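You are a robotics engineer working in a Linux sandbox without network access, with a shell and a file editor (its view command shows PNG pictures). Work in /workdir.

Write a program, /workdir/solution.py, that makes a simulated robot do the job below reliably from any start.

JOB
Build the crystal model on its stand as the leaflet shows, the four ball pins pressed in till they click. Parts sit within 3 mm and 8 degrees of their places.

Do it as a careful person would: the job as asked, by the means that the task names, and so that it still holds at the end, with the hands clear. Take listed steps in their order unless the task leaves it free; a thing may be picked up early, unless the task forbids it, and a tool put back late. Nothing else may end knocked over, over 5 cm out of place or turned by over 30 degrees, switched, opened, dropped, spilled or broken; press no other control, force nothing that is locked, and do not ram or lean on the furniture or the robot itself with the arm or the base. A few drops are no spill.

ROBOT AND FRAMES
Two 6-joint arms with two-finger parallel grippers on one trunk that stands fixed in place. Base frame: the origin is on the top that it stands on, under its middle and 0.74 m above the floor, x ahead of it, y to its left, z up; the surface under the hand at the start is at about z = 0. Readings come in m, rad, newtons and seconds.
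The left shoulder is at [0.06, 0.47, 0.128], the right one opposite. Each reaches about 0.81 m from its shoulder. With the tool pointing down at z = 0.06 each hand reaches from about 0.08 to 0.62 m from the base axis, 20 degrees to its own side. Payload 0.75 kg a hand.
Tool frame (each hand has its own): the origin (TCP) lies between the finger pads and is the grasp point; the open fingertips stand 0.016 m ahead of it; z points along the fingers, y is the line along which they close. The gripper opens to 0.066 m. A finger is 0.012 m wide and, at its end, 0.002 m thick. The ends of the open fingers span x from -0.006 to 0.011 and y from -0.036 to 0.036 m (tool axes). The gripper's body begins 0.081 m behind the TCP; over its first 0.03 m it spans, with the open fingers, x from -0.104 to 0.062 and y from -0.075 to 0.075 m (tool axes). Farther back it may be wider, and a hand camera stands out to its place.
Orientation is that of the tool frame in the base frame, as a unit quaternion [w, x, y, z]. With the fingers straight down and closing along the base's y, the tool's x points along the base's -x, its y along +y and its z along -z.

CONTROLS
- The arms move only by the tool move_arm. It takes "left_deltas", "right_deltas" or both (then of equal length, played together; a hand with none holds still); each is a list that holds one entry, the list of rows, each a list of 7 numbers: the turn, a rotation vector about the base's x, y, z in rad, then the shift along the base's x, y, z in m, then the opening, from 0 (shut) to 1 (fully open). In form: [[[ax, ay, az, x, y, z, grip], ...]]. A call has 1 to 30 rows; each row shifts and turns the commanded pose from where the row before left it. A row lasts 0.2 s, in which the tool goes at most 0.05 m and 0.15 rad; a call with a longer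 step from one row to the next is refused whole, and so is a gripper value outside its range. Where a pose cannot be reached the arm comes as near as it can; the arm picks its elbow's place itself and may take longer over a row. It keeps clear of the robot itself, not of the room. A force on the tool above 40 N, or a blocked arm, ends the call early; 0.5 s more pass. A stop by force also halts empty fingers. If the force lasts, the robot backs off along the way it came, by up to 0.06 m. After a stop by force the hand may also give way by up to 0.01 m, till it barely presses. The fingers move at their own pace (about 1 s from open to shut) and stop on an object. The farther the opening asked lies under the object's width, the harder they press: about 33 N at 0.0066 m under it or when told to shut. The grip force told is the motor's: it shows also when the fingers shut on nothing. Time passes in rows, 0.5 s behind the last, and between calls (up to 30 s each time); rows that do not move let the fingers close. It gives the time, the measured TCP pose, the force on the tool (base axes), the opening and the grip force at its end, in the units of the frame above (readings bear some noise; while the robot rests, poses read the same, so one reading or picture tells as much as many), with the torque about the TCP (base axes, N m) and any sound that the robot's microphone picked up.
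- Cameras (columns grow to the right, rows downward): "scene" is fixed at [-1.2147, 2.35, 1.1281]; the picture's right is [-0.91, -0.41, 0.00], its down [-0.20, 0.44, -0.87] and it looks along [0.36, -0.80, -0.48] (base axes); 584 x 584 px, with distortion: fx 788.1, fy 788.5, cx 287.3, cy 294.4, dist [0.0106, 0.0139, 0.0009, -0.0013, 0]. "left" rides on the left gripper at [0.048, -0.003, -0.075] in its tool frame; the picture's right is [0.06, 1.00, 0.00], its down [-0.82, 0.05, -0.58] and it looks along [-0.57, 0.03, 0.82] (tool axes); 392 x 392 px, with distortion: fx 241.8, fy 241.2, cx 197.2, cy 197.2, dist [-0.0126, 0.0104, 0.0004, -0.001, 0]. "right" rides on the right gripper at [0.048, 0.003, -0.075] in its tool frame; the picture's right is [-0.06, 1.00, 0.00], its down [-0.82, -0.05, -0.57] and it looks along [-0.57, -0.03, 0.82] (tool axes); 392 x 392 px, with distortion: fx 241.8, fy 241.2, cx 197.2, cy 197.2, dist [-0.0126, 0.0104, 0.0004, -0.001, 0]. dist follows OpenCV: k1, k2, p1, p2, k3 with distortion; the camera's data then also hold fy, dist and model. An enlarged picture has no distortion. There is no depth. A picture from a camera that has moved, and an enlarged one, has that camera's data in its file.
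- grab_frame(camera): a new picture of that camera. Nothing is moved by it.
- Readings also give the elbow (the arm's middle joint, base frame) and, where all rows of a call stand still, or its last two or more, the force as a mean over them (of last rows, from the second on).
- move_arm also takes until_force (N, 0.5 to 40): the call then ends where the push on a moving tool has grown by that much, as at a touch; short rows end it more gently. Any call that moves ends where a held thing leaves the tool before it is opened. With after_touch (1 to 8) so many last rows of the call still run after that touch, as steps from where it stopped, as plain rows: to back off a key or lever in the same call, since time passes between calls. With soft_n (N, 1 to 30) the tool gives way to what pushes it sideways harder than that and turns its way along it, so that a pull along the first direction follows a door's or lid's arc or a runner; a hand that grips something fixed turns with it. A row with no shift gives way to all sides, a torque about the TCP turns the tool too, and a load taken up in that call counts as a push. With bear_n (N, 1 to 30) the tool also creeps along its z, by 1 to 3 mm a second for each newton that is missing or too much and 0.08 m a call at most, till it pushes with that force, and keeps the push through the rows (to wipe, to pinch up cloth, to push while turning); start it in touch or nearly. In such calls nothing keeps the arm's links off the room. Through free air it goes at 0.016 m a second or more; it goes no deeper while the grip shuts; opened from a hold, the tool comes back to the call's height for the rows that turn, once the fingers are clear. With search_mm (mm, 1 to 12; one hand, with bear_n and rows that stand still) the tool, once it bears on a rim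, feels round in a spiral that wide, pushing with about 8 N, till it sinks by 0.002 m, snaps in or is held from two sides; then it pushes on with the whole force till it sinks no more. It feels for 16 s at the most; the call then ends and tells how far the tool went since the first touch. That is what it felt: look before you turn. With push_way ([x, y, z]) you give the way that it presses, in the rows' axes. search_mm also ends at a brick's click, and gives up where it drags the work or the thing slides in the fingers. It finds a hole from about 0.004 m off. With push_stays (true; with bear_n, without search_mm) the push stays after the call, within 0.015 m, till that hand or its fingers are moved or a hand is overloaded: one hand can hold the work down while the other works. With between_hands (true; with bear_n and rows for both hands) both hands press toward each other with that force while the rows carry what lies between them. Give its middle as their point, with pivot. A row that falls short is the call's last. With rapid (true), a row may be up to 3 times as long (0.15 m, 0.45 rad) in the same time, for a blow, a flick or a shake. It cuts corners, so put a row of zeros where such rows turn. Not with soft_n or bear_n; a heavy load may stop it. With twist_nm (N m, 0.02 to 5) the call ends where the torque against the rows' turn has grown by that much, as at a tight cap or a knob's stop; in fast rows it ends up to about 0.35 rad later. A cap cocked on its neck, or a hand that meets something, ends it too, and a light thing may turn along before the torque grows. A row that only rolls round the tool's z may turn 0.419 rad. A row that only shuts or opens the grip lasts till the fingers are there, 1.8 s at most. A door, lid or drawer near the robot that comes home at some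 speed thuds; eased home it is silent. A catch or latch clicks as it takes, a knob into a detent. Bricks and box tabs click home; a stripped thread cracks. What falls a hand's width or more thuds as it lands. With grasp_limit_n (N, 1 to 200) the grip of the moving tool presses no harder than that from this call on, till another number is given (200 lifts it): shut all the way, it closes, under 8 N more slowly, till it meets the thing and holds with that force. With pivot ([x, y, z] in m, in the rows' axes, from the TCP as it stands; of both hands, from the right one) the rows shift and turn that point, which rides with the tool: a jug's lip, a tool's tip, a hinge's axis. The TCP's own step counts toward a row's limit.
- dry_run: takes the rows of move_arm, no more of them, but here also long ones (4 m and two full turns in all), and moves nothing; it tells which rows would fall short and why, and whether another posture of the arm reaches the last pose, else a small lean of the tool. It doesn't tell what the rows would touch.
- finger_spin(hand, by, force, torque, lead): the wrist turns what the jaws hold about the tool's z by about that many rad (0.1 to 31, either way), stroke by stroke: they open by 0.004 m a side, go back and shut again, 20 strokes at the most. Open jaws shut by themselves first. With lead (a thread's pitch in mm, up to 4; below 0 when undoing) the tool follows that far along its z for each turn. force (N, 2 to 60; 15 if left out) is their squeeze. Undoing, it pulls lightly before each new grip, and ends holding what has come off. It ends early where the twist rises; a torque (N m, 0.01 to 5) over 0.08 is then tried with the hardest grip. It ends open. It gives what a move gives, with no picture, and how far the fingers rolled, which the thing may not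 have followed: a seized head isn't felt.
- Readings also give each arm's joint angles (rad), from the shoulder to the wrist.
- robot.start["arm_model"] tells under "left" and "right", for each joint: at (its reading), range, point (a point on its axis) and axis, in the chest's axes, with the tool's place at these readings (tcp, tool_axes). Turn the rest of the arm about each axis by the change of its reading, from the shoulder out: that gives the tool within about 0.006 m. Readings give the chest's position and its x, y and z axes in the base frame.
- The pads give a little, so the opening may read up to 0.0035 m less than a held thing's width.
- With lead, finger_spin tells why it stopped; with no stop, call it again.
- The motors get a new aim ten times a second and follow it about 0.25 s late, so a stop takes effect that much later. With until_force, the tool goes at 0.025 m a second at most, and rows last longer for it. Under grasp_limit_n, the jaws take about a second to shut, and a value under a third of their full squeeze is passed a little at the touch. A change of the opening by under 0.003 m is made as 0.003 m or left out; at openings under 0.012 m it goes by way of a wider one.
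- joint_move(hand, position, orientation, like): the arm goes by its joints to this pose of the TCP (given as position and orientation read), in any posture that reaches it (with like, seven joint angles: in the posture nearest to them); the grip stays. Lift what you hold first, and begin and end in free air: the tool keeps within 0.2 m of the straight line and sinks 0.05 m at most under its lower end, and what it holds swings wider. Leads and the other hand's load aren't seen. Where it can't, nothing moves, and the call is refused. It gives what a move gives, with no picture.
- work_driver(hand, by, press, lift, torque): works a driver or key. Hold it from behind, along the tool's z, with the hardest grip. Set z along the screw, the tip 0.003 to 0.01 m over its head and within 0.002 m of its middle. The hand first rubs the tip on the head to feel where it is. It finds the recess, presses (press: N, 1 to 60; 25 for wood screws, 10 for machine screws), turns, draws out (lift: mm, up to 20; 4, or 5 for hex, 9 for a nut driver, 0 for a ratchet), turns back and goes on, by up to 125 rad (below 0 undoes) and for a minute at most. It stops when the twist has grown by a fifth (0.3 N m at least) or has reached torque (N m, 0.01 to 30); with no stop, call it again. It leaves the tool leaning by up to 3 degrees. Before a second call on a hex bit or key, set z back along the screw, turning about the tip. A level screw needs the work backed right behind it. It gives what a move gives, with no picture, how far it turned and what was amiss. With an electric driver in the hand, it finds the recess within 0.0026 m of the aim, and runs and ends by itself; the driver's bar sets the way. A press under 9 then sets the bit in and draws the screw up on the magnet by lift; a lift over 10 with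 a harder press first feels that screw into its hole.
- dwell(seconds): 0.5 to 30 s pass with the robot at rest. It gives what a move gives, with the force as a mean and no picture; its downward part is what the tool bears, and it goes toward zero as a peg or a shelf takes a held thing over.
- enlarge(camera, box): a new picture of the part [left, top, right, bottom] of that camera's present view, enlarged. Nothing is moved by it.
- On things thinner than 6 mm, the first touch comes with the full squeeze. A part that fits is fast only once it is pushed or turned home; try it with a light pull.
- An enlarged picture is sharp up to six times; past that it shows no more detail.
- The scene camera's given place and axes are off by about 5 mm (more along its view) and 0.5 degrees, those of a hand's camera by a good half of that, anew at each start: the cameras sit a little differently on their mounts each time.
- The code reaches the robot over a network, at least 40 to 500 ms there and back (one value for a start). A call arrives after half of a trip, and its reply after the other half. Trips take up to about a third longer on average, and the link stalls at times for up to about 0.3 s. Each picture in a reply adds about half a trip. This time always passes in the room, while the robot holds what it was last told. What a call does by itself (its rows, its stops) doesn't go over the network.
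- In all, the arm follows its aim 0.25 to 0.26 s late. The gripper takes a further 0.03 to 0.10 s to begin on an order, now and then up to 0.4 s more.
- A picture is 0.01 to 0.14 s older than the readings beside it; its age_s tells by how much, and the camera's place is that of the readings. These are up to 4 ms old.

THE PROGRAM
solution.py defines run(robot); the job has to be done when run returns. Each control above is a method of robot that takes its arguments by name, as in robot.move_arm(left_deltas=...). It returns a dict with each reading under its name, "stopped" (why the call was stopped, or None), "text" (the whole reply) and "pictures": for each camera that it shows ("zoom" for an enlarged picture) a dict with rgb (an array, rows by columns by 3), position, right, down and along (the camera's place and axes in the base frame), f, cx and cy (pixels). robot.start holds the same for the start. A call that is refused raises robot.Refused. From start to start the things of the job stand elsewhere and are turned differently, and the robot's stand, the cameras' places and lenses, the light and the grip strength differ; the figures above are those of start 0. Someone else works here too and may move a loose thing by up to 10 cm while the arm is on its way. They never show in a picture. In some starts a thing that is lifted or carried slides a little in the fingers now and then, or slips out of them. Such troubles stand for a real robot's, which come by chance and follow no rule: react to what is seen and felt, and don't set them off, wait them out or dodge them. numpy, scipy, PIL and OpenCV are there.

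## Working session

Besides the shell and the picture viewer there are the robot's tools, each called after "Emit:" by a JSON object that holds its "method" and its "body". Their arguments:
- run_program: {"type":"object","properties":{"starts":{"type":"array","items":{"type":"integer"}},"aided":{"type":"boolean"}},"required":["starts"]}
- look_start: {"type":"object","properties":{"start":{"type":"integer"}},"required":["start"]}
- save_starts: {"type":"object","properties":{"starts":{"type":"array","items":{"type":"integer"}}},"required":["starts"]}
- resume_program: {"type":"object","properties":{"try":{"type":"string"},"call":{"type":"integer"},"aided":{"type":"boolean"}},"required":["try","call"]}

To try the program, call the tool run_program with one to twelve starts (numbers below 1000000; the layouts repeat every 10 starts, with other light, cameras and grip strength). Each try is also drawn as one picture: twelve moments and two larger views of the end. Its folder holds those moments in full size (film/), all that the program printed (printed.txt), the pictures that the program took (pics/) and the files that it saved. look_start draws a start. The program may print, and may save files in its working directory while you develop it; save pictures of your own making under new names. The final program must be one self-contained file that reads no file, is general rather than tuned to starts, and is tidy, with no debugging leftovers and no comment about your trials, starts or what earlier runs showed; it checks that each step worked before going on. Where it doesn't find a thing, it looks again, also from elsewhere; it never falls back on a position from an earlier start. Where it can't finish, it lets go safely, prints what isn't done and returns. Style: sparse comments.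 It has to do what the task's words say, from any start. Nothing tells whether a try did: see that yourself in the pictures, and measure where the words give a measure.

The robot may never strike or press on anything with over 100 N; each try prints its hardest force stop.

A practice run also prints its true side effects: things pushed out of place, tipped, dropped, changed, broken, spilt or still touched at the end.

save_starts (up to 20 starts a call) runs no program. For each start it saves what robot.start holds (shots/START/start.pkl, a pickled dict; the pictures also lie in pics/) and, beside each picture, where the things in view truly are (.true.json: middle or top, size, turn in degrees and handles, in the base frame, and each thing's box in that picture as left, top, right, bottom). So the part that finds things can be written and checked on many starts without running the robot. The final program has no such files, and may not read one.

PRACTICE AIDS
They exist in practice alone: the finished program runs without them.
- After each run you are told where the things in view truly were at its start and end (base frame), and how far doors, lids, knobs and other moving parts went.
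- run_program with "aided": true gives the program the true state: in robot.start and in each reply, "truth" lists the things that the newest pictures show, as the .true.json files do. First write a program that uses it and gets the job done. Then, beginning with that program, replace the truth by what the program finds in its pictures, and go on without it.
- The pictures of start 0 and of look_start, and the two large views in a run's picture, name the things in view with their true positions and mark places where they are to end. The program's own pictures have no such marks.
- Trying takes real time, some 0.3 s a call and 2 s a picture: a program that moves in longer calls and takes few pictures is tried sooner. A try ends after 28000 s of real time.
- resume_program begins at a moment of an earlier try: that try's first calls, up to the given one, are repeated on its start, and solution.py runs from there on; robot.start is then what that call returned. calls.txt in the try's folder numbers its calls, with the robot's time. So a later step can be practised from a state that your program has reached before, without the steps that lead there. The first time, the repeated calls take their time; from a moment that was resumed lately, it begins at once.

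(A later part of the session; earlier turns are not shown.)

```bash
cd /workdir && cat src/h_build.py
```

```text
# ---------------------------------------------------------------- the job

# Bearing, reach and height of the hand, then extra wrist pitch, side swing and roll.
SURVEY = [(-0.45, 0.3, 0.26, 0, 0, 1.4), (-0.1, 0.36, 0.26, 0, 0.2, 1.5), (0.25, 0.3, 0.24, 0.2, -0.1, 1.6),
          (0.55, 0.38, 0.28, -0.15, 0.1, 1.4), (0.85, 0.3, 0.25, 0, 0, 1.7), (1.2, 0.3, 0.26, 0.1, -0.2, 1.4),
          (1.2, 0.24, 0.24, 0.25, 0, 0.4), (0.6, 0.22, 0.26, 0.3, 0, -0.3), (1.2, 0.32, 0.27, 0, 0, -1.4),
          (0.9, 0.4, 0.25, -0.1, 0.2, -1.6), (0.55, 0.3, 0.24, 0, -0.2, -1.4), (0.2, 0.38, 0.27, 0.1, 0, -1.7),
          (-0.2, 0.3, 0.24, -0.2, 0.1, -1.5)]
PARKED = (0, 0.3, 0.28, 0, 0, 0)
RAISED = np.array([0, -0.12, 0, 0, 0, 0])
# Wrist joints for the close looks at the stand.
STAND_WRISTS = [(0.6, 1.3, -2.2), (-0.5, 1.0, -2.6), (0, 1.7, -0.4), (0.6, 1.1, 2.6), (-0.6, 1.3, 2.2)]


def posture(arm, bearing, reach, z, pitch, side, roll):
    R = about(2, arm.sign * bearing)
    T = pose(arm.shoulder * [1, 1, 0] + R @ [reach, 0, z], R @ np.diag([-1.0, 1, -1]))
    return arm.joints_for(T)[0] + [0, 0, 0, side, pitch, roll]


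class Builder:
    def __init__(self, robot):
        self.robot, self.bench = robot, Bench()
        self.arms = [Arm(robot, "left"), Arm(robot, "right")]
        self.active = self.lost = None
        self.attempts, self.searched, self.rng = 0, False, np.random.default_rng(0)

    # ------------------------------------------------------------ moving and looking

    def use(self, arm):
        if self.active not in (arm, None):
            self.active.follow(route(self.bench, self.active, posture(self.active, *PARKED)))
        self.active = arm

    def travel(self, arm, q):
        self.use(arm)
        arm.follow(route(self.bench, arm, q))

    def arm_for(self, X):
        return min(self.arms, key=lambda arm: norm(X - arm.shoulder) - 0.2 * (arm is self.active))

    def picture(self, arm, spheres=None):
        """A picture of the whole view, or enlarged around some spheres."""
        camera = self.robot.start["pictures"][arm.side]
        size = side = len(camera["rgb"])
        corner = np.zeros(2)
        if spheres is not None:
            X = (spheres[:, None, :3] + spheres[:, None, 3:] * globe(40)).reshape(-1, 3)
            X = apply(inv(arm.camera_at(arm.q, arm.reading @ arm.mount)), X)
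            uv = (X[:, :2] / X[:, 2:].clip(0.01) * camera["f"] + [camera["cx"], camera["cy"]]).clip(0, size)
            side = np.clip(np.ptp(uv, axis=0).max(), size / 5, size)
            corner = ((uv.min(0) + uv.max(0) - side) / 2).clip(0, size - side)
        box = [int(v) for v in (*corner, *(corner.astype(int) + side))]
        return View(arm, self.robot.enlarge(camera=arm.side, box=box)["pictures"]["zoom"])

    def look_at(self, arm, X, radius, earlier=(), wanted=None):
        """Takes a picture of a place, from a wanted direction or else from a new one."""
        def penalty(ways):
            if wanted is not None:
                return 4 * angle(ways, wanted)
            alike = sum(8 * (0.62 - angle(ways, view.eye - X)).clip(0) for view in earlier)
            return alike + 6 * (angle(ways, UP) - 0.35 - 0.15 * len(earlier)).clip(0)

        if not arm.held:
            arm.grip = 1.0
        distances = np.array([0.23, 0.29, 0.37]) + 0.6 * max(radius - 0.07, 0)
        self.travel(arm, viewpoint(self.bench, arm, X, distances, penalty))
        return self.picture(arm, np.array([[*X, radius]]))

    def sweep(self, arm, variety=0.0):
        for *entry, roll in SURVEY:
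            arm.follow([posture(arm, *entry, roll + self.rng.uniform(-variety, variety))])
            yield self.picture(arm)

    # ------------------------------------------------------------ the survey

    def survey(self):
        for arm in self.arms:
            arm.follow([arm.joints_for(shifted(arm.tool(), [-0.03, -0.03 * arm.sign, 0.03]))[0], posture(arm, *PARKED)])
        calibrations = [self.calibrate(arm) for arm in self.arms]
        self.align(calibrations)
        for arm, calibration in zip(self.arms, calibrations):
            plate = Fit(plate_outline, pose(apply(arm.base(), arm.shoulder) * [1, 1, 0]), calibration.views,
                        [1e-4, 1e-4, 0.03, 0.01, 0.01, 1e-4], 0.015)
            self.bench.set_arm(arm.side, plate.T)
            self.bench.set_tray(arm.side, search_tray(calibration.views))
        self.bench.set_leaflet(search_leaflet([view for c in calibrations for view in c.views]).T)
        for calibration in calibrations:
            self.take_stock(calibration.views)

    def calibrate(self, arm):
        calibration, views = Calibration(arm), list(self.sweep(arm))
        arm.cast = colour_cast(views)
        for view in views:
            calibration.add(view)
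        calibration.rematch()
        tray = search_tray(views)
        for view in views:
            fit = Fit(tray_outline, tray, [view], [0.005] * 3 + [0.003] * 3)
            if fit.support > 0.7:
                calibration.add_board(view, fit, tray)
        calibration.solve(5)
        stand, sightings = search_stand(views, np.array([0.32, 0.0]), 0.3), 0
        for wrist in 2 * STAND_WRISTS:
            fit = self.circle_stand(arm, stand, wrist)
            if fit:
                stand, sightings = flat(*planar(fit.T)), sightings + 1
                calibration.add(fit.view)
                calibration.add_board(fit.view, fit, stand)
                calibration.solve(4)
            if sightings == len(STAND_WRISTS):
                break
        calibration.rematch()
        arm.follow([arm.q + RAISED, posture(arm, *PARKED)])
        if sightings < 2:
            raise Halt("the stand was not found")
        return calibration

    def circle_stand(self, arm, stand, wrist):
        T = pose(stand[:3, 3] + 0.03 * UP - TURNS @ (LENS + 0.29 * about(1, -0.28) @ UP), TURNS)
        q, usable = arm.joints_for(T)
        q = min(q[usable & (T[:, 2, 3] > CRUISE + 0.025)], key=lambda q: norm(q[3:] - wrist))
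        arm.follow([arm.q + RAISED, q + RAISED, q])
        return self.sight_stand(arm, self.picture(arm, placed(stand, np.c_[RODS + DECK * UP, [0.055] * 5])), stand)

    def sight_stand(self, arm, view, guess):
        """Fits the stand in this picture, or else searches a wide one for it."""
        fitted, blockers = self.bench.fitted, self.bench.before_stand(arm)
        fit, enough = fit_stand(view, guess, fitted, blockers), 0.6 - 0.005 * len(fitted)
        if fit.support < enough:
            view = self.picture(arm)
            fit = fit_stand(view, search_stand([view], guess[:2, 3], 0.24, planar(guess)[2], fitted), fitted, blockers)
        fit.view = view
        note("stand", fit.support, fit.points, fit.hits, offset(fit.T, guess) * 1000)  #D
        return fit if fit.support > enough and sum(fit.hits.get(layer, 0) for layer in ("brass", *RADIUS)) > 10 else None

    def align(self, calibrations):
        """Shifts both arms' frames halfway toward each other, so that they agree on the stand."""
        states = [calibration.last_board() for calibration in calibrations]
        for i, wrist in zip((0, 1, 0, 1), STAND_WRISTS):
            arm = self.arms[i]
            fit = self.circle_stand(arm, flat(*states[i]), wrist)
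            arm.follow([arm.q + RAISED, posture(arm, *PARKED)])
            if fit and norm(offset(fit.T, flat(*states[i]))[2:5] * [0.1, 1, 1]) < 0.004:
                break
            states[i] = planar(fit.T) if fit else states[i]
        one, other = states
        other[2] -= np.round((other[2] - one[2]) / (np.pi / 2)) * np.pi / 2
        self.bench.stand = flat(*(one + other) / 2)
        note("align", (one - other) * 1000)  #D
        for calibration, state in zip(calibrations, (one, other)):
            calibration.arm.origin = self.bench.stand @ inv(flat(*state))
            for view in calibration.views:
                view.place()

    def take_stock(self, views, near=None):
        side = -views[0].arm.sign
        low, high = ((-0.05, side * 0.3 - 0.35), (0.62, side * 0.3 + 0.35)) if near is None else (near - 0.25, near + 0.25)
        self.bench.review_balls(views, 3 if near is None else 2)
        for kind in (SPINDLE, TUBE, FRAME):
            if self.bench.missing(kind) > 0:
                self.bench.look_for(kind, views, low, high)
        note("stock", {k.name: self.bench.missing(k) for k in KINDS if self.bench.missing(k)})  #D

    def search_near(self, X):
        arm, X, views = self.arm_for(X), X * [1, 1, 0], []
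        for _ in range(3):
            views.append(self.look_at(arm, X, 0.22, views))
        self.take_stock(views, X)

    def search_all(self):
        with suppress(Halt):
            self.find_stand(self.arm_for(self.bench.stand[:3, 3]))
        for arm in self.arms:
            arm.grip = 1.0
            self.travel(arm, posture(arm, *SURVEY[0]))
            views = list(self.sweep(arm, 0.7))
            self.bench.set_tray(arm.side, search_tray(views))
            self.take_stock(views)
        self.search_near(self.bench.stand[:3, 3])

    def find_stand(self, arm, earlier=()):
        views = list(earlier)
        for _ in range(4):
            views.append(self.look_at(arm, self.bench.stand[:3, 3] + DECK * UP, 0.12, views))
            fit = self.sight_stand(arm, views[-1], self.bench.stand)
            if fit:
                return self.bench.move_stand(fit.T)
        raise Halt("the stand was not found")

    # ------------------------------------------------------------ picking up

    def inspect(self, part, arm):
        """Measures a loose part from two sides, or from more until its axis shows."""
        views, wanted = [], None
        while len(views) < 6:
            spheres = placed(part.T, part.kind.spheres())[:, :3]
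            middle = (spheres.mean(0) + part.place) / 2
            views.append(self.look_at(arm, middle, max(0.06, norm(spheres - middle).max() + 0.035), views, wanted))
            if len(views) < 2:
                continue
            self.bench.review_balls(views)
            blockers = self.bench.blockers(part.place)
            fit = fit_part(views, part.kind, part.T, 0.08, 0.001 if part.kind.layer in RADIUS else 0.003, blockers)
            note("inspect", part.kind.name, fit.T[:3, 3] * 1000, fit.T[:3, 2], fit.support, keep=("inspect", part.kind, fit.T, views))  #D
            alone = [credit(fit_part([view], part.kind, fit.T, 0.02, 0.001, blockers), [view], part.kind) for view in views]
            found = credit(fit, views, part.kind) > 0.42 or min(alone) > 0.65
            if part not in self.bench.loose or not found and len(views) > 2:
                self.bench.forget(part)
                raise Missing(part.place)
            if not found:
                continue
            part.T = fit.T
            if part.kind.layer not in RADIUS:
                return
            if part.kind.layer == "red":
                axis, score = shaft_of(views[-3:], part.place, blockers)
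                note("shaft", axis, score)  #D
                if score > 0.3 - 0.018 * len(views):
                    part.kind, part.T = PIN, aimed(part.T, axis)
                    return
            bead = GREEN if part.kind is GREEN else RED
            axis, score = axis_of(views, bead, part.place, UP, np.pi / 2)
            sight = max((unit(view.eye - part.place) @ axis for view in views), key=abs)
            note("bore", axis, score, sight)  #D
            if score > 0.46 - 0.03 * len(views) and (abs(sight) > 0.6 or len(views) > 4):
                part.kind, part.T = bead, aimed(part.T, axis)
                return
            sides = circle(24)
            known = np.max([np.abs(sides @ unit(view.eye - part.place)) for view in views], 0)
            unseen = sides[np.argmin(known + 0.05 * sides @ unit(part.place - arm.shoulder))]
            hint = score > 0.22 and abs(sight) < 0.6 and (wanted is None or abs(unit(wanted) @ axis) < 0.95)
            wanted = axis * np.sign(sight) if hint else unseen + 0.5 * UP
        raise Halt(f"a {part.kind.name} could not be made out")

    def plan_for(self, part, goals):
        """A way straight to the stand, or else to a place on the table from which there is one."""
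        bench, kind = self.bench, part.kind
        options = {arm: grasps(bench, arm, part) for arm in self.arms}
        bench.loose.remove(part)
        try:
            plans = [self.reachable_plan(arm, kind, options[arm], goals) for arm in self.arms]
            direct = min(filter(None, plans), key=lambda plan: plan.cost, default=None)
            if direct and direct.cost < 7:
                return direct
            takers = sorted(self.arms, key=lambda arm: min(norm(goal.T[:3, 3] - arm.shoulder) for goal in goals))
            for taker, giver in ((taker, giver) for taker in takers for giver in takers if options[giver]):
                for rest in resting_goals(bench, kind, giver, taker):
                    first = self.reachable_plan(giver, kind, options[giver], [rest])
                    second = first and best_plan(bench, taker, kind, grasps(bench, taker, Part(kind, rest.T)), goals)
                    if second and (not direct or max(first.cost, second.cost) < direct.cost - 2):
                        return first
            if not direct:
                raise Halt(f"no way was found to take a {kind.name} to the stand")
            return direct
        finally:
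            bench.loose.append(part)

    def reachable_plan(self, arm, kind, options, goals):
        """The best plan whose grasp the robot itself allows; others are struck from the options."""
        while plan := best_plan(self.bench, arm, kind, options, goals):
            tool = plan.grasp.tool
            path = arm.joints_for(np.array([backed(tool, BACK_OFF), backed(tool, -0.002), lifted(arm, tool)]))[0]
            if foot_room(arm, path, plan.grasp.gap).min() > 0.025:
                return plan
            self.use(arm)
            if abs(arm.gap - plan.grasp.gap) > 0.003:
                arm.set_gap(plan.grasp.gap)
            if arm.can_follow([path[0] + 2 * RAISED, *path]):
                return plan
            note("refused grasp", path[1], foot_room(arm, path, plan.grasp.gap) * 1000)  #D
            options[:] = [grasp for grasp in options if norm(offset(grasp.tool, tool) * [1, 1, 1, 8, 8, 8]) > 0.12]
        return None

    def pick(self, part, arm, grasp):
        kind, tool = part.kind, grasp.tool
        self.use(arm)
        arm.set_gap(grasp.gap)
        self.travel(arm, arm.joints_for(backed(tool, BACK_OFF))[0])
        view = self.picture(arm, placed(part.T, kind.spheres() + [0, 0, 0, 0.008]))
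        fit = fit_part([view], kind, part.T, 0.01, 0.002, self.bench.blockers(part.place))
        note("last look", fit.support, offset(fit.T, part.T) * 1000, keep=("last", kind, fit.T, [view]))  #D
        if fit.support < 0.5:
            part.doubted_by = arm
            raise Halt(f"the {kind.name} is no longer where it was")
        tool = shifted(tool, (fit.T[:3, 3] - part.place) * [1, 1, 0.5])
        if not arm.approach(tool, min(0.004, 0.0155 - grasp.depth)):
            arm.glide(backed(tool, BACK_OFF))
            raise Halt(f"the fingers did not get around the {kind.name}")
        arm.held, arm.hold, arm.width, self.attempts = kind, grasp.hold, grasp.width, 0
        arm.set_gap(0)
        note("gripped", arm.gap * 1000, offset(arm.tool(), tool) * 1000, arm.force)  #D
        if arm.has_lost() or arm.gap > grasp.width + 0.0025:
            arm.held = None
            arm.set_gap(grasp.gap)
            arm.glide(backed(tool, BACK_OFF))
            raise Halt(f"the fingers missed the {kind.name}")
        arm.first_gap = arm.gap
        self.bench.loose.remove(part)
        arm.glide(lifted(arm, tool))

    def measure_hold(self, arm, cones=(0.45, 1.2)):
        """Finds how the part sits in the fingers, and tells whether that showed clearly."""
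        kind, T = arm.held, arm.tool() @ arm.hold
        if arm.has_lost():
            raise Halt(f"the {kind.name} has left the fingers")
        for cone in cones:
            view = self.picture(arm, placed(T, kind.spheres() + [0, 0, 0, 0.008 + 0.4 * cone * kind.foot]))
            found, clear = fit_held(view, kind, T, arm.tool() @ pose([PAD_X, 0, 0.006]), cone)
            note("hold", clear, offset(inv(arm.tool()) @ found, inv(arm.tool()) @ T) * 1000, keep=("hold", kind, found, [view]))  #D
            arm.hold = inv(arm.tool()) @ found
            if clear:
                return True
        if kind is FRAME and arm.gap < arm.first_gap - 0.0008:  # its bar has rolled over: the frame hangs down
            tips = pose([arm.hold[0, 3], 0, 0.012])
            arm.hold = tips @ pose(R=swing(apply(inv(tips), arm.hold[:3, 3]), UP)) @ inv(tips) @ arm.hold
        return False

    # ------------------------------------------------------------ setting down

    def hover(self, arm, plan):
        return arm.joints_for(shifted(plan.T, plan.goal.rise * UP) @ inv(arm.hold))[0]

    def plan_held(self, arm, goals):
        return best_plan(self.bench, arm, arm.held, [Grasp(0, arm.hold)], goals)

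    def lower(self, arm, T, height, step=0.012, free=True):
        tool = shifted(T, height * UP) @ inv(arm.hold)
        arm.glide(tool, step, free)
        return tool

    def release(self, arm):
        gap, arm.held = arm.held.width + RELEASE_PLAY, None
        arm.set_gap(gap)

    def put_down(self, arm, goal=None):
        """Lays the held part on the table: at the goal if it can, or else wherever there is room."""
        bench, kind = self.bench, arm.held
        self.measure_hold(arm, (0.45,))
        goals = chain([goal] * bool(goal), resting_goals(bench, kind, arm, arm, arm.hold))
        plan = next(filter(None, (self.plan_held(arm, [goal]) for goal in goals)), None)
        if not plan:
            raise Halt(f"there is no room to put the {kind.name} down")
        self.travel(arm, self.hover(arm, plan))
        self.measure_hold(arm, (0.45,))
        self.lower(arm, plan.T, plan.fall + 0.008)
        self.lower(arm, plan.T, plan.fall - 0.001, 0.006, False)
        note("put down", plan.T[:3, 3], offset(arm.tool() @ arm.hold, plan.T) * 1000, arm.force)  #D
        self.release(arm)
        bench.loose.append(Part(kind, plan.T, -0.8))
        arm.glide(shifted(arm.tool(), LIFT * UP))

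    def goals(self, kind, seats):
        entry = (SOCKET_TOP if kind is PIN else ROD_TOP) + kind.foot - seats[0][2]
        fall = 0.0 if kind in (PIN, FRAME) else np.clip(entry - 0.025, 0, 0.07)
        return [Goal(self.bench.stand @ pose(seat), entry + HOVER, fall) for seat in seats]

    def mount(self, arm, seats):
        """Threads the held part on its rod, or sets it in its socket, and lets go."""
        bench, kind = self.bench, arm.held
        self.attempts += 1
        clear = self.measure_hold(arm)
        if kind is PIN or not clear:
            self.find_stand(arm)
            clear = self.measure_hold(arm) or clear or isinstance(kind, Bead)
        plan = self.plan_held(arm, self.goals(kind, seats))
        if not plan or not clear or self.attempts > 5:
            return self.put_down(arm)
        self.travel(arm, self.hover(arm, plan))
        if not self.measure_hold(arm) and self.attempts % 2:
            raise Halt(f"the {kind.name} cannot be made out in the fingers")
        if angle(arm.hold[:3, 2], plan.grasp.hold[:3, 2]) > 0.05 + 0.04 * self.attempts:
            raise Halt(f"the {kind.name} has turned in the fingers")
        seat, entry = inv(bench.stand) @ plan.T, plan.goal.rise - HOVER
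        T = self.stand_below(arm) @ seat
        feet = CORNERS if kind is FRAME else CENTRE - kind.foot * UP
        self.line_up(arm, T, entry, feet)
        self.enter(arm, T, entry, feet)
        self.lower(arm, T, plan.fall + (-0.002 if kind is PIN else 0.001), 0.012, False)
        note("down", plan.fall, offset(arm.tool() @ arm.hold, T) * 1000, arm.force)  #D
        self.release(arm)
        del arm.failed_grasps[-1:]
        part = Part(kind, bench.stand @ seat)
        bench.loose.append(part)
        arm.glide(shifted(T, max(plan.goal.rise, 0.03) * UP) @ inv(arm.hold), 0.02)
        self.finish(part, seat[:3, 3], [self.picture(arm, placed(T, kind.spheres() + [0, 0, 0, 0.015]))])

    def stand_below(self, arm):
        """The stand's pose as this hand sees it from where it hovers."""
        view, spread = self.picture(arm), (0.002, 0.002, 0.01, 0.002, 0.002, 0.0007)
        fit = fit_stand(view, self.bench.stand, self.bench.fitted, self.bench.before_stand(arm), spread)
        note("hover stand", fit.support, fit.points, fit.hits, offset(fit.T, self.bench.stand) * 1000, keep=("stand", None, fit.T, [view]))  #D
        if fit.support > 0.5:
            self.bench.move_stand(fit.T)
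            return fit.T
        if self.attempts < 2:
            self.find_stand(arm)
            raise Halt("the stand was not where it had been")
        return self.bench.stand

    def line_up(self, arm, T, entry, feet):
        """Brings the part's feet just above their places, anew if it slides in the fingers meanwhile."""
        for _ in range(3):
            before = apply(arm.hold, feet)
            arm.settle(self.lower(arm, T, entry + 0.005), before)
            self.measure_hold(arm, (0.45,))
            if norm(apply(arm.hold, feet) - before).max() < 0.0015:
                break

    def enter(self, arm, T, entry, feet):
        """Starts the part on its rod or in its socket. The joints stick, so this may take a second push."""
        for push in (0.012, 0.019):
            self.lower(arm, T, entry - push, 0.006, False)
            self.measure_hold(arm, (0.45,))
            miss = apply(inv(T) @ arm.tool() @ arm.hold, feet) - feet
            depth, aside = entry - miss[:, 2].max(), norm(miss[:, :2]).max()
            note("entered", (miss - entry * UP) * 1000, arm.force)  #D
            if aside > 0.004 or depth < 0.0015:
                break
            if depth > 0.0035:
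                return
        arm.glide(shifted(arm.tool(), 0.025 * UP))
        raise Halt(f"the {arm.held.name} did not go on")

    def finish(self, part, seat, views):
        """Presses a pin home, and checks that the part has come to rest in its seat."""
        bench, kind = self.bench, part.kind
        if kind is PIN and not any(arm.clicked for arm in self.arms):
            self.press(part)
            views = [self.picture(self.active, np.array([[*part.place, 0.03]]))]
        seated = aimed(pose(seat, (inv(bench.stand) @ part.T)[:3, :3]), UP * np.sign(part.T[2, 2]))
        for look in range(4):
            if look or not views:
                self.find_stand(self.arm_for(part.place), views)
                views.append(self.picture(self.active, placed(bench.stand @ seated, kind.spheres() + [0, 0, 0, 0.015])))
            T = bench.stand @ seated
            fit = fit_part(views[-1:], kind, T, 0.03, 0.002, bench.blockers(part.place))
            note("seated", fit.support, fit.points, offset(fit.T, T) * 1000, keep=("seated", kind, fit.T, views))  #D
            if fit.support > 0.55 and norm(offset(fit.T, T)[3:] * [0.7, 0.7, 1]) < 0.003:
                self.arms[0].clicked = self.arms[1].clicked = False
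                bench.forget(part)
                return bench.fitted.append(Part(kind, seated))
        bench.forget(part)
        raise Missing(part.place)

    def press(self, part):
        arm, tool = pressing_pose(self.bench, sorted(self.arms, key=lambda arm: arm is not self.active), part)
        arm.grip = (PIN.width + RELEASE_PLAY) / FULL_GAP
        self.travel(arm, arm.joints_for(shifted(tool, 0.03 * UP))[0])
        views = [self.picture(arm, np.array([[*part.place, 0.035]]))]
        fit = fit_part(views, PIN, shifted(part.T, 0.004 * UP), 0, 0.003, self.bench.blockers(part.place))
        note("pin top", fit.support, offset(fit.T, part.T)[3:] * 1000, keep=("top", PIN, fit.T, views))  #D
        if fit.support < 0.5:
            self.bench.loose.remove(part)
            raise Missing(part.place)
        arm.set_gap(PRESS_GAP)
        over = shifted(tool, 0.5 * (fit.T[:3, 3] - part.place) * [1, 1, 0] + 0.013 * UP)
        arm.glide(over)
        arm.settle(over, PRESSED, 0.001)
        arm.glide(tool, 0.006, False)
        try:
            arm.push_down(PRESSED)
        finally:
            arm.glide(shifted(tool, 0.03 * UP))
        if not arm.clicked and part.setbacks < 2:
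            raise Halt("the pin did not click")

    # ------------------------------------------------------------ the steps

    def open_seats(self, places, z):
        return [seat for seat in places + z * UP if all(norm(part.place - seat) > 0.005 for part in self.bench.fitted)]

    def advance(self, kind, seats):
        """Does the next thing that brings a part of this kind to one of the seats."""
        bench, arm = self.bench, self.active
        if arm and arm.has_lost():
            self.release(arm)
            self.lost = arm.tool()[:3, 3]
        if arm and arm.held:
            return self.mount(arm, seats)
        if self.lost is not None:
            place, self.lost = self.lost, None
            return self.search_near(place)
        parts = [part for part in bench.loose if part.kind.layer == kind.layer]
        for part, seat in product(parts, seats):
            if part.kind is kind and norm((part.place - apply(bench.stand, seat)) * [1, 1, 0.5]) < 0.008:
                part.T, part.setbacks = pose(apply(bench.stand, seat), part.T[:3, :3]), part.setbacks + 1
                return self.finish(part, seat, [])
        part = min(parts, default=None,
                   key=lambda part: part.setbacks + 2.5 * (part.kind is not kind) + norm(part.place - bench.stand[:3, 3]))
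        if not part or (part.kind is not kind or part.setbacks > 2) and bench.missing(kind) > 0 and not self.searched:
            self.searched = True
            return self.search_all()
        part.setbacks += 1
        self.inspect(part, part.doubted_by or self.arm_for(part.place))
        if part.kind is not kind or bench.threaded(part):
            return
        goals = self.goals(kind, seats)
        plan = self.plan_for(part, goals)
        note("plan", plan.arm.side, plan.cost, plan.grasp.cost, "lean", np.degrees(angle(plan.grasp.tool[:3, 2], -UP)), plan.grasp.hold[:3, 2], plan.grasp.hold[:3, 3] * 1000, plan.grasp.gap, plan.T[:3, 3], plan.fall)  #D
        self.searched = self.arms[0].clicked = self.arms[1].clicked = False
        plan.arm.failed_grasps.append(plan.grasp.tool)  # until the part has arrived
        self.pick(part, plan.arm, plan.grasp)
        if not any(plan.goal is goal for goal in goals):
            self.put_down(plan.arm, plan.goal)
            plan.arm.failed_grasps.pop()

    def build(self):
        self.survey()
        for kind, places, z in STEPS:
            trouble = f"no {kind.name} was found"
            for _ in range(8 * len(places) + 12):
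                seats = self.open_seats(places, z)
                if not seats:
                    break
                note("====", kind.name, len(seats))  #D
                try:
                    self.advance(kind, seats)
                except Halt as halt:
                    note("HALT", halt)  #D
                    trouble, self.lost = halt, halt.place
            if self.open_seats(places, z):
                raise Halt(trouble)

    def withdraw(self):
        """Lays down whatever is still held, and takes the hands away."""
        for _ in range(3):
            try:
                if self.active and self.active.has_lost():
                    self.release(self.active)
                if self.active and self.active.held:
                    self.put_down(self.active)
                return self.use(None)
            except Halt as halt:
                print(f"While withdrawing: {halt}.")


def run(robot):
    builder = Builder(robot)
    try:
        builder.build()
    except Halt as halt:
        left = [f"{len(seats)} x {kind.name}" for kind, *where in STEPS if (seats := builder.open_seats(*where))]
        print(f"Stopped, because {halt}. Not fitted: {', '.join(left)}.")
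    finally:
        builder.withdraw()
```

```bash
cd /workdir && cat src/c_view.py src/c_wfit.py src/c_xkit.py dev/lib.py
```

```text
# ---------------------------------------------------------------- pictures

FINGER_HULL = np.array([[x, y, z] for z, xs, ys in ((0.018, (-0.004, 0.009), (-0.0015, 0.004)),
                                                    (-0.06, (-0.025, 0.031), (0.0, 0.023))) for x in xs for y in ys])


class View:
    """A picture of a hand camera, placed by its arm's calibration."""

    def __init__(self, arm, picture):
        self.arm, self.q, self.gap, self.rgb = arm, arm.q, arm.gap, picture["rgb"]
        self.f, self.centre = picture["f"], np.array([picture["cx"], picture["cy"]])
        self.reading = camera_pose(picture)
        self.found = {}
        self.place()
        self.free = np.full(self.rgb.shape[:2], 255, np.uint8)
        for side in (-1, 1):
            self.hide(apply(arm.tool_at(self.q), (FINGER_HULL + [0, self.gap / 2, 0]) * [1, side, 1]))

    def place(self):
        self.T = self.arm.camera_at(self.q, self.reading)
        self.eye = self.T[:3, 3]

    def hide(self, X):
        cv2.fillConvexPoly(self.free, cv2.convexHull(self.project(X).clip(-3e4, 3e4).astype(np.int32)), 0)

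    def project(self, X):
        Y = (X - self.eye) @ self.T[:3, :3]
        return Y[..., :2] / np.maximum(Y[..., 2:], 1e-3) * self.f + self.centre

    def rays(self, uv):
        return unit(np.concatenate([(uv - self.centre) / self.f, np.ones_like(uv[..., :1])], -1))

    @lru_cache(48)
    def layer(self, name, blur=0.7):
        """An image in which the named material stands out bright."""
        green, warm, light = shades(self.rgb, blur)
        return LAYERS[name](green - self.arm.cast[0], warm - self.arm.cast[1], light).astype(np.float32)

    @lru_cache(8)
    def edges(self, blur):
        """The direction of the edge at each pixel, faint or strong, as a vector of the doubled angle."""
        dy, dx = np.gradient(self.layer("any", blur), axis=(0, 1))
        power = np.sum(dx * dx + dy * dy, 2)
        scale = np.sqrt(power * (cv2.dilate(power, np.ones((3, 3))) + 4 * np.median(power))) + 1e-9
        return np.dstack([np.sum(dx * dx - dy * dy, 2), np.sum(2 * dx * dy, 2)]) / scale[..., None]

    def balls(self, colour):
        if colour not in self.found:
            self.found[colour] = find_balls(self, colour)
        return self.found[colour]

    def sees(self, uv):
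        return sample(self.free, uv) > 252


BALL_LEVELS = {"green": 0.45, "red": 0.26}
LAYERS = {
    "any": lambda green, warm, light: np.dstack([0.6 * green, 0.3 * warm, 0.6 * light]),
    "green": lambda green, warm, light: green - 0.5 * np.maximum(warm, 0),
    "red": lambda green, warm, light: -green,
    "warm": lambda green, warm, light: warm,
    "light": lambda green, warm, light: light,
    "dark": lambda green, warm, light: -light,
    "wood": lambda green, warm, light: 0.5 * warm - green,
    "brass": lambda green, warm, light: green + 0.3 * warm + 0.3 * light,
    "grey": lambda green, warm, light: -np.hypot(green, 0.4 * np.maximum(warm, 0)).clip(0, 0.3),
    "white": lambda green, warm, light: 0.25 * light - np.hypot(green, 0.4 * np.maximum(warm, 0)).clip(0, 0.3),
}


def shades(rgb, blur):
    r, g, b = cv2.split(np.log(cv2.GaussianBlur(rgb.astype(np.float32), (0, 0), blur) + 8))
    return g - (r + b) / 2, r - b, (r + g + b) / 3


def colour_cast(views):
    """How far the table's green is tinted in these pictures."""
    green, warm, _ = np.concatenate([np.reshape(shades(view.rgb[:140], 2), (3, -1)) for view in views], 1)
    count, greens, warms = np.histogram2d(green, warm, (28, 35), ((0.06, 0.34), (-0.3, 0.4)))
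    i, j = np.unravel_index(ndimage.gaussian_filter(count, 1.5).argmax(), count.shape)
    return greens[i] - 0.175, warms[j] + 0.01


def sample(image, uv):
    points = uv.reshape(-1, 2).astype(np.float32)
    grid = np.pad(points, ((0, 1024 - len(points) % 1024), (0, 0))).reshape(-1, 1024, 2)
    values = cv2.remap(image, grid, None, cv2.INTER_LINEAR).reshape((-1,) + image.shape[2:])
    return values[:len(points)].reshape(uv.shape[:-1] + image.shape[2:])


def edge_steps(view, name, uv, normal, reach):
    """How far along each normal the layer falls off most steeply, and by how much."""
    s = np.arange(-np.ceil(reach) - 5.5, np.ceil(reach) + 5.6, 0.5)
    profile = sample(view.layer(name), uv[:, None] + s[:, None] * normal[:, None])
    fall = profile[:, :-6] - profile[:, 6:]
    fall = norm(fall) if name == "any" else fall
    shading = np.minimum(fall[:, :-14], fall[:, 14:]).clip(0)
    fall, s = fall[:, 7:-7] - shading, s[10:-10]
    k = np.argmax(fall * np.exp(-0.5 * (s / reach) ** 2), 1)
    step, fall, window = s[k], fall[np.arange(len(k)), k], np.arange(-2.5, 2.6, 0.5)
    for _ in range(2):
        line = uv[:, None] + (step[:, None] + window)[..., None] * normal[:, None]
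        colours = sample(view.rgb, line).astype(float)
        rise = np.sum(np.diff(colours, axis=1) * (colours[:, -1:] - colours[:, :1]), -1).clip(0) ** 2 + 1e-6
        step = step + rise @ (window[1:] - 0.25) / rise.sum(1)
    return step, fall * view.sees(line[:, 0]) * view.sees(line[:, -1])


def cone_through(rays):
    n = np.linalg.lstsq(rays, np.ones(len(rays)), rcond=None)[0]
    return unit(n), np.arccos(min(1 / norm(n), 1 - 1e-9))


def find_balls(view, colour):
    """Round things of a colour, each as its direction in the camera's frame and its angular radius."""
    level = BALL_LEVELS[colour]
    layer, rng, found = view.layer(colour), np.random.default_rng(0), []
    mask = cv2.morphologyEx((layer > level).astype(np.uint8), cv2.MORPH_OPEN, np.ones((3, 3)))
    for contour in cv2.findContours(mask, cv2.RETR_EXTERNAL, cv2.CHAIN_APPROX_NONE)[0]:
        rays = view.rays(contour[:, 0].astype(float))
        for _ in range(3):
            if len(rays) < 0.1 * view.f:
                break
            a, b, c = rays[rng.integers(len(rays), size=(3, 200))]
            axes = unit(np.cross(b - a, c - a))
            axes *= np.sign(axes[:, 2:])
            halves = angle(axes, a)
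            slack = (0.8 / view.f + 0.015 * halves)[:, None]
            miss = np.arccos(np.clip(axes @ rays.T, -1, 1)) - halves[:, None]
            best = np.argmax((np.abs(miss) < slack).sum(1) * (halves > 0.02) * (halves < 0.3))
            if not 0.02 < halves[best] < 0.3:
                break
            ball = refine_ball(view, colour, level, *cone_through(rays[np.abs(miss[best]) < slack[best]]))
            if ball and all(angle(ball[0], axis) > 0.5 * half for axis, half in found):
                found.append(ball)
            rays = rays[miss[best] > 2 * slack[best]]
    return found


def refine_ball(view, colour, level, axis, half):
    def rim(scale):
        directions = (circle(72) * np.sin(scale * half) + UP * np.cos(scale * half)) @ swing(UP, axis).T
        return directions[:, :2] / directions[:, 2:] * view.f + view.centre

    for _ in range(2):
        if not 0.015 < half < 0.35:
            return None
        uv, normal = rim(1), unit(rim(1.01) - rim(1))
        step, fall = edge_steps(view, colour, uv, normal, 2 + 0.03 * half * view.f)
        rays = view.rays(uv + step[:, None] * normal)[fall > 0.05]
        for slack in (3, 1.5, 1):
            if len(rays) < 28:
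                return None
            axis, half = cone_through(rays)
            rays = rays[np.abs(angle(rays, axis) - half) < slack * (0.6 / view.f + 0.006 * half)]
    inside = np.r_[rim(0.8), rim(0.5)]
    inside = inside[view.sees(inside)]
    return (axis, half) if len(inside) > 50 and np.mean(sample(view.layer(colour), inside) > 0.8 * level) > 0.6 else None


def top_view(views, name, z, low, high, cell=0.002):
    """The layer as seen on the level z, indexed by x and y; nan where no picture shows it."""
    x, y = np.meshgrid(np.arange(low[0], high[0], cell), np.arange(low[1], high[1], cell), indexing="ij")
    X, stack = np.stack([x, y, np.full_like(x, z)], -1), []
    for view in views:
        uv = view.project(X)
        stack.append(np.where(view.sees(uv), sample(view.layer(name), uv), np.inf))
    stack = np.sort(stack, 0)
    count = np.isfinite(stack).sum(0)
    return np.where(count > 0, np.take_along_axis(stack, (count // 2)[None], 0)[0], np.nan), X


# ---------------------------------------------------------------- outlines
# An outline is a list of (layer, points, tangents, outward directions) in a thing's own frame.

def ring(layer, centre, radius, n=20, keep=None):
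    out = circle(n) if keep is None else circle(n)[keep(circle(n))]
    return layer, centre + radius * out, np.cross(UP, out), out


def line(layer, a, b, out, n=16):
    return layer, np.linspace(a, b, n), np.tile(unit(np.subtract(b, a)), (n, 1)), np.tile(out, (n, 1))


def slab(layer, eye, a, b, z):
    """The top edges of a board, but for those whose side faces the eye squarely."""
    half, lines = np.array([a, b, 0]), []
    for out in heading(np.arange(4) * np.pi / 2):
        middle, along = out * half + z * UP, 0.95 * np.cross(UP, out) * half
        if out @ unit(eye - middle) < 0.15:
            lines.append(line(layer, middle - along, middle + along, out, 24))
    return lines


def flanks(layer, eye, radius, z0, z1, n=16):
    bearing, wide = np.arctan2(eye[1], eye[0]), np.arccos(min(radius / (norm(eye[:2]) + 1e-9), 1))
    sides = heading(bearing + np.array([-wide, wide])) if wide > 0.3 else []
    return [line(layer, radius * out + z0 * UP, radius * out + z1 * UP, out, n) for out in sides]


def ends(layer, eye, radius, half):
    """The arcs of a cylinder's two ends that belong to its silhouette."""
    return [ring(layer, s * half * UP, radius, 28, keep=lambda out: (out @ eye > radius) != (s * eye[2] > half))
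            for s in (-1, 1)]


def limb(layer, eye, radius, clear=1.0, n=64):
    tip = radius / norm(eye)
    out = (circle(n) * np.sqrt(max(1 - tip * tip, 0)) + tip * UP) @ swing(UP, eye).T
    out = out[np.abs(out[:, 2]) <= clear]
    return layer, radius * out, np.cross(unit(eye), out), out


def toward(eye, axis):
    """Orientations with these z axes whose x axes are turned to the eye."""
    side = unit(np.cross(axis, eye) + [0, 1e-9, 0])
    return np.stack([np.cross(side, axis), side, axis], -1)


def turned(lines, R):
    return [(line[0], *(values @ R.T for values in line[1:])) for line in lines]


def shown(line, eye, spheres):
    """The stretch of a line that is neither before nor behind these spheres."""
    ray, to = unit(line[1] - eye), spheres[:, :3] - eye
    keep = np.all(norm(to) ** 2 - (ray @ to.T) ** 2 > spheres[:, 3] ** 2, 1)
    return (line[0], *(values[keep] for values in line[1:]))


def traced(view, outline, T, solids):
    """The outline's points that this picture shows, with their pixels and outward normals."""
    for layer, X, tangent, out in outline(apply(inv(T), view.eye)):
        uv, along, outward = (view.project(apply(T, X + 1e-4 * d)) for d in (0, tangent, out))
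        normal = unit(along - uv)[:, ::-1] * [1, -1]
        normal *= np.sign(np.sum(normal * (outward - uv), 1))[:, None]
        X = apply(T, X)
        keep = view.sees(uv) & ~hidden(view.eye, X, solids)
        if keep.any():
            yield layer, X[keep], uv[keep], normal[keep]


def hidden(eye, X, solids):
    if solids is None or not len(solids) or not len(X):
        return np.zeros(len(X), bool)
    ray, to = unit(X - eye), solids[:, :3] - eye
    depth = ray @ to.T
    return np.any((norm(to) ** 2 - depth ** 2 < solids[:, 3] ** 2) & (depth > 0)
                  & (depth < norm(X - eye)[:, None] - 0.004), 1)


class Fit:
    """Moves an outline onto the edges in the pictures, starting from a pose known to within a spread."""

    def __init__(self, outline, T, views, spread, reach=0.004, solids=None, start=None):
        guess, prior = T, np.diag(1 / np.asarray(spread, float) ** 2)
        T = guess if start is None else start
        for scale in (1, 1, 0.6, 0.6, 0.35, 0.2, 0, 0):
            H, g, self.points, self.hits = np.zeros((6, 6)), np.zeros(6), 0, {}
            for view in views:
                for layer, X, uv, normal in traced(view, outline, T, solids):
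                    depth = (X - view.eye) @ view.T[:3, 2]
                    pixels = max(2.5, scale * reach * view.f / depth.mean(), 0.0004 * view.f / depth.mean())
                    step, fall = edge_steps(view, layer, uv, normal, pixels)
                    plane = np.c_[normal * view.f, -np.sum(normal * (uv - view.centre), 1)] @ view.T[:3, :3].T
                    J = np.c_[np.cross(X - T[:3, 3], plane), plane] / depth[:, None]
                    w = np.clip(fall / 0.08 - 0.3, 0, 1) / (1 + (step / (0.45 * pixels)) ** 2) ** 2
                    H += J.T @ (J * w[:, None]) / (0.5 * pixels) ** 2
                    g += J.T @ (w * step) / (0.5 * pixels) ** 2
                    self.points += len(X)
                    self.hits[layer] = self.hits.get(layer, 0) + int(np.sum(w > 0.25))
            T = nudged(T, np.linalg.solve(H + prior, g - prior @ offset(T, guess)))
        self.T, self.information = T, H
        self.support = sum(self.hits.values()) / max(self.points, 25)


def best_patch(image, X, weight, reach, yaws):
    """Where, and at which yaw, a pattern (+1 inside, -1 around it) fits a top view best."""
    cell = X[1, 0, 0] - X[0, 0, 0]
    k = np.arange(-int(reach / cell), int(reach / cell) + 1) * cell
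    grid = np.stack(np.meshgrid(k, k, indexing="ij"), -1)
    known, values = np.isfinite(image).astype(np.float32), np.nan_to_num(image).astype(np.float32)
    best = (-np.inf, None)
    for yaw in yaws:
        kernel, score, share = weight(*np.moveaxis(grid @ about(2, yaw)[:2, :2], -1, 0)), 0, 1
        for sign in (1, -1):
            part = (kernel * sign > 0).astype(np.float32)
            total, count = (cv2.filter2D(a, -1, part / part.sum(), borderType=cv2.BORDER_CONSTANT)
                            for a in (values, known))
            score, share = score + sign * total / np.maximum(count, 0.05), np.minimum(share, count)
        score = score * np.sqrt(share.clip(0)) * (share > 0.2)
        i, j = np.unravel_index(score.argmax(), score.shape)
        if score[i, j] > best[0]:
            best = (score[i, j], flat(*X[i, j, :2], yaw))
    return best[1]


def rectangle(a, b, band=0.01):
    def weight(x, y):
        d = np.maximum(np.abs(x) - a, np.abs(y) - b)
        return -np.sign(d) * (np.abs(d) < band)
    return weight, np.hypot(a + band, b + band)


# ---------------------------------------------------------------- the kit

CORNERS = circle(4) * 0.05 * np.sqrt(2)
SOCKETS = heading(np.arange(4) * np.pi / 2) * 0.05
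CENTRE = np.zeros((1, 3))
RODS = np.r_[CORNERS, CENTRE]
TRAY_TOP, DECK, SOCKET_TOP, ROD_TOP = 0.009, 0.024, 0.0265, 0.151
ROD_ENDS = [ring("light", rod + 0.15 * UP, 0.0029) for rod in RODS]


def beaded(a, b, radius, spacing):
    n = int(norm(np.subtract(b, a)) / spacing) + 2
    return np.c_[np.linspace(a, b, n), np.full(n, radius)]


class Kind:
    """A sort of part: a ball, a stem or both, reaching down to its foot."""
    flips = True

    def __init__(self, name, layer, count, foot, ball=0.0, stem=0.0):
        self.name, self.layer, self.count, self.foot, self.ball, self.stem = name, layer, count, foot, ball, stem
        self.width = 2 * (stem or ball)

    def spheres(self):
        reach = (self.foot - 0.6 * self.stem) * UP
        stem = beaded(-reach, reach * self.flips, self.stem, 0.005) if self.stem else NOTHING
        return np.r_[[[0, 0, 0, self.ball]], stem]


class Bead(Kind):
    def marks(self):
        """The edges that tell its axis, for an eye on the side of +x and +z."""
        return [ring("dark", self.foot * UP, 0.00466, 18), ring("dark", (self.foot - 0.00135) * UP, 0.0035, 14)]

    def outline(self, eye):
        side = np.sign(eye[2])
        marks = self.marks() if side * unit(eye - side * self.foot * UP)[2] > 0.35 else []
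        return [limb(self.layer, eye, self.ball, 0.88)] + turned(marks, toward(eye, side * UP))


class Sleeve(Kind):
    def outline(self, eye):
        lines = flanks("any", eye, self.stem, -self.foot, self.foot, 24) + ends("any", eye, self.stem, self.foot)
        end = np.sign(eye[2]) * UP
        if unit(eye - self.foot * end) @ end > 0.4:
            lines.append(ring("dark", (self.foot - 0.0006) * end, 0.0035, 16))
        if self.ball:
            lines = [shown(line, eye, np.array([[0, 0, 0, 1.05 * self.ball]])) for line in lines]
            lines.append(shown(limb(self.layer, eye, self.ball, n=40), eye, self.spheres()[1:] * [1, 1, 1, 1.15]))
        return lines


class Pin(Kind):
    flips = False

    def marks(self):
        top, bottom, tip, eye = -0.0606, -0.0637, -0.0766, heading(0)
        return [ring("any", top * UP, 0.0055, 20, keep=lambda out: out @ eye > -0.75),
                ring("any", bottom * UP, 0.0055, 20, keep=lambda out: out @ eye > 0),
                ring("any", tip * UP, self.stem, 12, keep=lambda out: out @ eye > 0),
                *flanks("any", eye, self.stem, top + 0.007, -0.018, 8),
                *flanks("any", eye, self.stem, tip + 0.001, tip + 0.006, 3)]

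    def outline(self, eye):
        ball = np.array([[0, 0, 0, 1.05 * self.ball]])
        return [limb("red", eye, self.ball, 0.95)] + [shown(line, eye, ball) for line in turned(self.marks(), toward(eye, UP))]


class Frame(Kind):
    def spheres(self):
        bars = [beaded(a, b, 0.005, 0.006) for a, b in zip(CORNERS, np.roll(CORNERS, 1, 0))]
        return np.concatenate([np.c_[CORNERS, [0.008] * 4], *bars])

    def outline(self, eye):
        lines, up = [], np.sign(eye[2]) * UP
        for middle in SOCKETS:
            along = 0.75 * np.cross(UP, middle)
            for out in unit([middle, -middle]):
                edge = middle + self.stem * out
                edge = edge - 0.0034 * up * np.sign(out @ (eye - edge))
                lines.append(line("white", edge - along, edge + along, out, 14))
        for c in CORNERS:
            lines += [ring("white", c + 0.0037 * up, 0.008, 28, lambda out: (out @ c > 0) & (out @ (eye - c) < 0)),
                      ring("white", c - 0.0037 * up, 0.008, 28, lambda out: (out @ c > 0.02) & (out @ (eye - c) > 0)),
                      ring("dark", c + self.foot * up, 0.005, 10)]
        return lines


GREEN = Bead("green bead", "green", 8, 0.016, ball=0.017)
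RED = Bead("red bead", "red", 2, 0.0137, ball=0.015)
SPINDLE = Sleeve("grey spindle", "grey", 1, 0.0363, ball=0.012, stem=0.0065)
TUBE = Sleeve("black tube", "dark", 4, 0.03, stem=0.007)
PIN = Pin("ball pin", "red", 4, 0.078, ball=0.015, stem=0.00287)
PIN.width = 0.03
FRAME = Frame("white frame", "white", 1, 0.004, stem=0.004)
KINDS = GREEN, RED, SPINDLE, TUBE, PIN, FRAME
RADIUS = {"green": GREEN.ball, "red": RED.ball}
STEPS = [(RED, CENTRE, 0.04), (SPINDLE, CENTRE, 0.09), (GREEN, CORNERS, 0.04), (PIN, SOCKETS, 0.09),
         (TUBE, CORNERS, 0.086), (RED, CENTRE, 0.14), (FRAME, CENTRE, 0.12), (GREEN, CORNERS, 0.14)]


def deck_outline(eye):
    sockets = [ring("brass", c + SOCKET_TOP * UP, 0.00617, keep=lambda out: out @ unit(eye - c) < 0.12)
               for c in np.r_[SOCKETS, CENTRE]]
    return sockets + slab("wood", eye, 0.075, 0.075, DECK)


def tray_outline(eye):
    return slab("warm", eye, 0.1352, 0.1252, TRAY_TOP)


def leaflet_outline(eye):
    left, up, foot = np.array([0, 0.206, 0]), np.array([0.064, 0, 0.2]), 0.004 * UP
    sides = [line("white", foot + side, foot + side + up, unit(side)) for side in (left, -left)]
    return sides + [line("white", foot - 0.95 * left, foot + 0.95 * left, -unit(up), 32)]


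def plate_outline(eye):
    return [line("grey", *apply(flat(0, 0, yaw), [[0.1024, -0.03, 0.012], [0.1024, 0.03, 0.012]]), heading(yaw), 8)
            for yaw in np.arange(8) * np.pi / 4 if heading(yaw) @ eye > 0]
import glob,pickle,sys,time
for f in sorted(glob.glob('/workdir/src/*.py')): exec(compile(open(f).read(),f,'exec'))
np.set_printoptions(precision=2,suppress=True,linewidth=200)
def unpack(p): return dict(p,rgb=cv2.imdecode(p['rgb'],1))
class Fake: pass
def load(run):
    log=pickle.load(open(f'/workdir/runs/{run}/log.pkl','rb')); r=Fake(); r.start=log[0][2]
    arms={s:Arm(r,s) for s in('left','right')}; views=[]
    for n,(name,kw,rep) in enumerate(log):
        if name=='move_arm':
            for a in arms.values(): a.read(rep)
        if name=='enlarge' and kw['camera']!='scene':
            v=View(arms[kw['camera']],unpack(rep['pictures']['zoom'])); v.truth=rep.get('truth'); v.n=n; views.append(v)
    for a in arms.values():
        V=[v for v in views if v.arm is a][:13]
        if V: a.cast=colour_cast(V)
    return arms,views,log
def tile(ims,cols,out='/workdir/v/a.png',scale=1):
    h=max(i.shape[0] for i in ims);w=max(i.shape[1] for i in ims); o=np.zeros((h*-(-len(ims)//cols),w*cols,3),np.uint8)
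    for k,i in enumerate(ims): o[k//cols*h:k//cols*h+i.shape[0],k%cols*w:k%cols*w+i.shape[1]]=i if i.ndim==3 else i[...,None]
    if scale!=1: o=cv2.resize(o,None,fx=scale,fy=scale,interpolation=cv2.INTER_AREA if scale<1 else cv2.INTER_CUBIC)
    cv2.imwrite(out,o[...,::-1])
def dots(im,uv,col=(255,255,0),k=1):
    for u in np.reshape(uv,(-1,2)):
        x,y=np.round((u+.5)*k-.5).astype(int)
        if 0<=x<im.shape[1] and 0<=y<im.shape[0]: im[y,x]=col
    return im
def label(im,t):
    cv2.putText(im,str(t),(2,12),0,.42,(255,255,0),1); return im
def grey(a,lo,hi): return np.clip((np.nan_to_num(a,nan=lo)-lo)/(hi-lo)*255,0,255).astype(np.uint8)
def note(*a,keep=None):
    if VERB[0]: print(*a)
VERB=[False]
KIND={k.name:k for k in KINDS}
class Run:
    def __init__(s,run):
        s.dir=glob.glob(f'/workdir/runs/*{run}')[-1]
        s.log,s.kept,s.state=pickle.load(open(s.dir+'/log.pkl','rb'))
        r=Fake(); r.start=s.log[0][2]
        if 'arm_model' not in r.start or not r.start['pictures']: r.start=s.state['start']
        s.arms={k:Arm(r,k) for k in('left','right')}
        for k,a in s.arms.items(): a.cal,a.origin,a.cast=s.state['arms'][k]
        s.cache={}
    def at(s,n):
        for m in range(n,-1,-1):
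            if 'left_position' in s.log[m][2]:
                for a in s.arms.values(): a.read(s.log[m][2])
                return
    def view(s,n):
        if n not in s.cache:
            name,kw,rep=s.log[n]; s.at(n)
            f=sorted(glob.glob(s.dir+'/pics/*_zoom.png'),key=lambda p:int(p.split('/')[-1].split('_')[0]))
            idx=[i for i,l in enumerate(s.log) if l[0]=='enlarge']
            rgb=cv2.imread(f[len(f)-len(idx)+idx.index(n)])[...,::-1].copy()
            v=View(s.arms[kw['camera']],dict(rep['pictures']['zoom'],rgb=rgb)); v.n=n; v.tool=v.arm.tool(); v.truth=rep.get('truth'); s.cache[n]=v
        return s.cache[n]
    def items(s,tag=None,kind=None,lo=0,hi=1e9):
        for n,t,k,T,vs in s.kept:
            if (tag is None or t in tag) and (kind is None or (k and kind in k)) and lo<=n<=hi:
                yield n,t,KIND.get(k),T,[s.view(m) for m,_ in vs]
    def pics(s,lo,hi): return [s.view(n) for n in range(lo,min(hi+1,len(s.log))) if s.log[n][0]=='enlarge']
def overlay(v,outline,T,text='',k=1,col=(255,255,0),im=None):
    if im is None: im=v.rgb.copy() if k==1 else cv2.resize(v.rgb,None,fx=k,fy=k,interpolation=cv2.INTER_CUBIC)
    for layer,X,uv,nrm in traced(v,outline,T,None):
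        for u in uv: cv2.circle(im,tuple(np.round(((u+.5)*k-.5)*8).astype(int)),5,col,-1,cv2.LINE_AA,3)
    return label(im,text)
def show(r,tag=None,kind=None,lo=0,hi=1e9,cols=4,k=1,scale=1,most=12):
    ims=[overlay(vs[-1],kd.outline if kd else stand_outline,T,f'{n} {t}',k) for n,t,kd,T,vs in r.items(tag,kind,lo,hi)]
    tile(ims[:most],cols,scale=scale)
def stand_outline(eye): return deck_outline(eye)+ROD_ENDS
def bench_of(r,k=99):
    b=Bench(); b.furniture={'all':r.state['fixtures']}; b.pegs=r.state.get('pegs',[]); b.stand=r.state['stand']
    b.fitted=[Part(KIND[n],T) for n,T in r.state['fitted'][:k]]; b.loose=[Part(KIND[n],T) for n,T in r.state['loose']]
    return b
def notes(r,pat): return [l.rstrip() for l in open(r.dir+'/notes.txt') if pat in l]
def fitted_at(r,n):
    k=0
    for l in notes(r,'===='):
        if int(l.split()[0])<n: last=l
    seq=[];prev=None;step=-1
    for l in notes(r,'===='):
        m=int(l.split()[0]); name=' '.join(l.split()[2:-1]); left=int(l.split()[-1])
        if name!=prev: step+=1; prev=name
        if m<n: k=sum(len(s[1]) for s in STEPS[:step+1])-left
    return k
```

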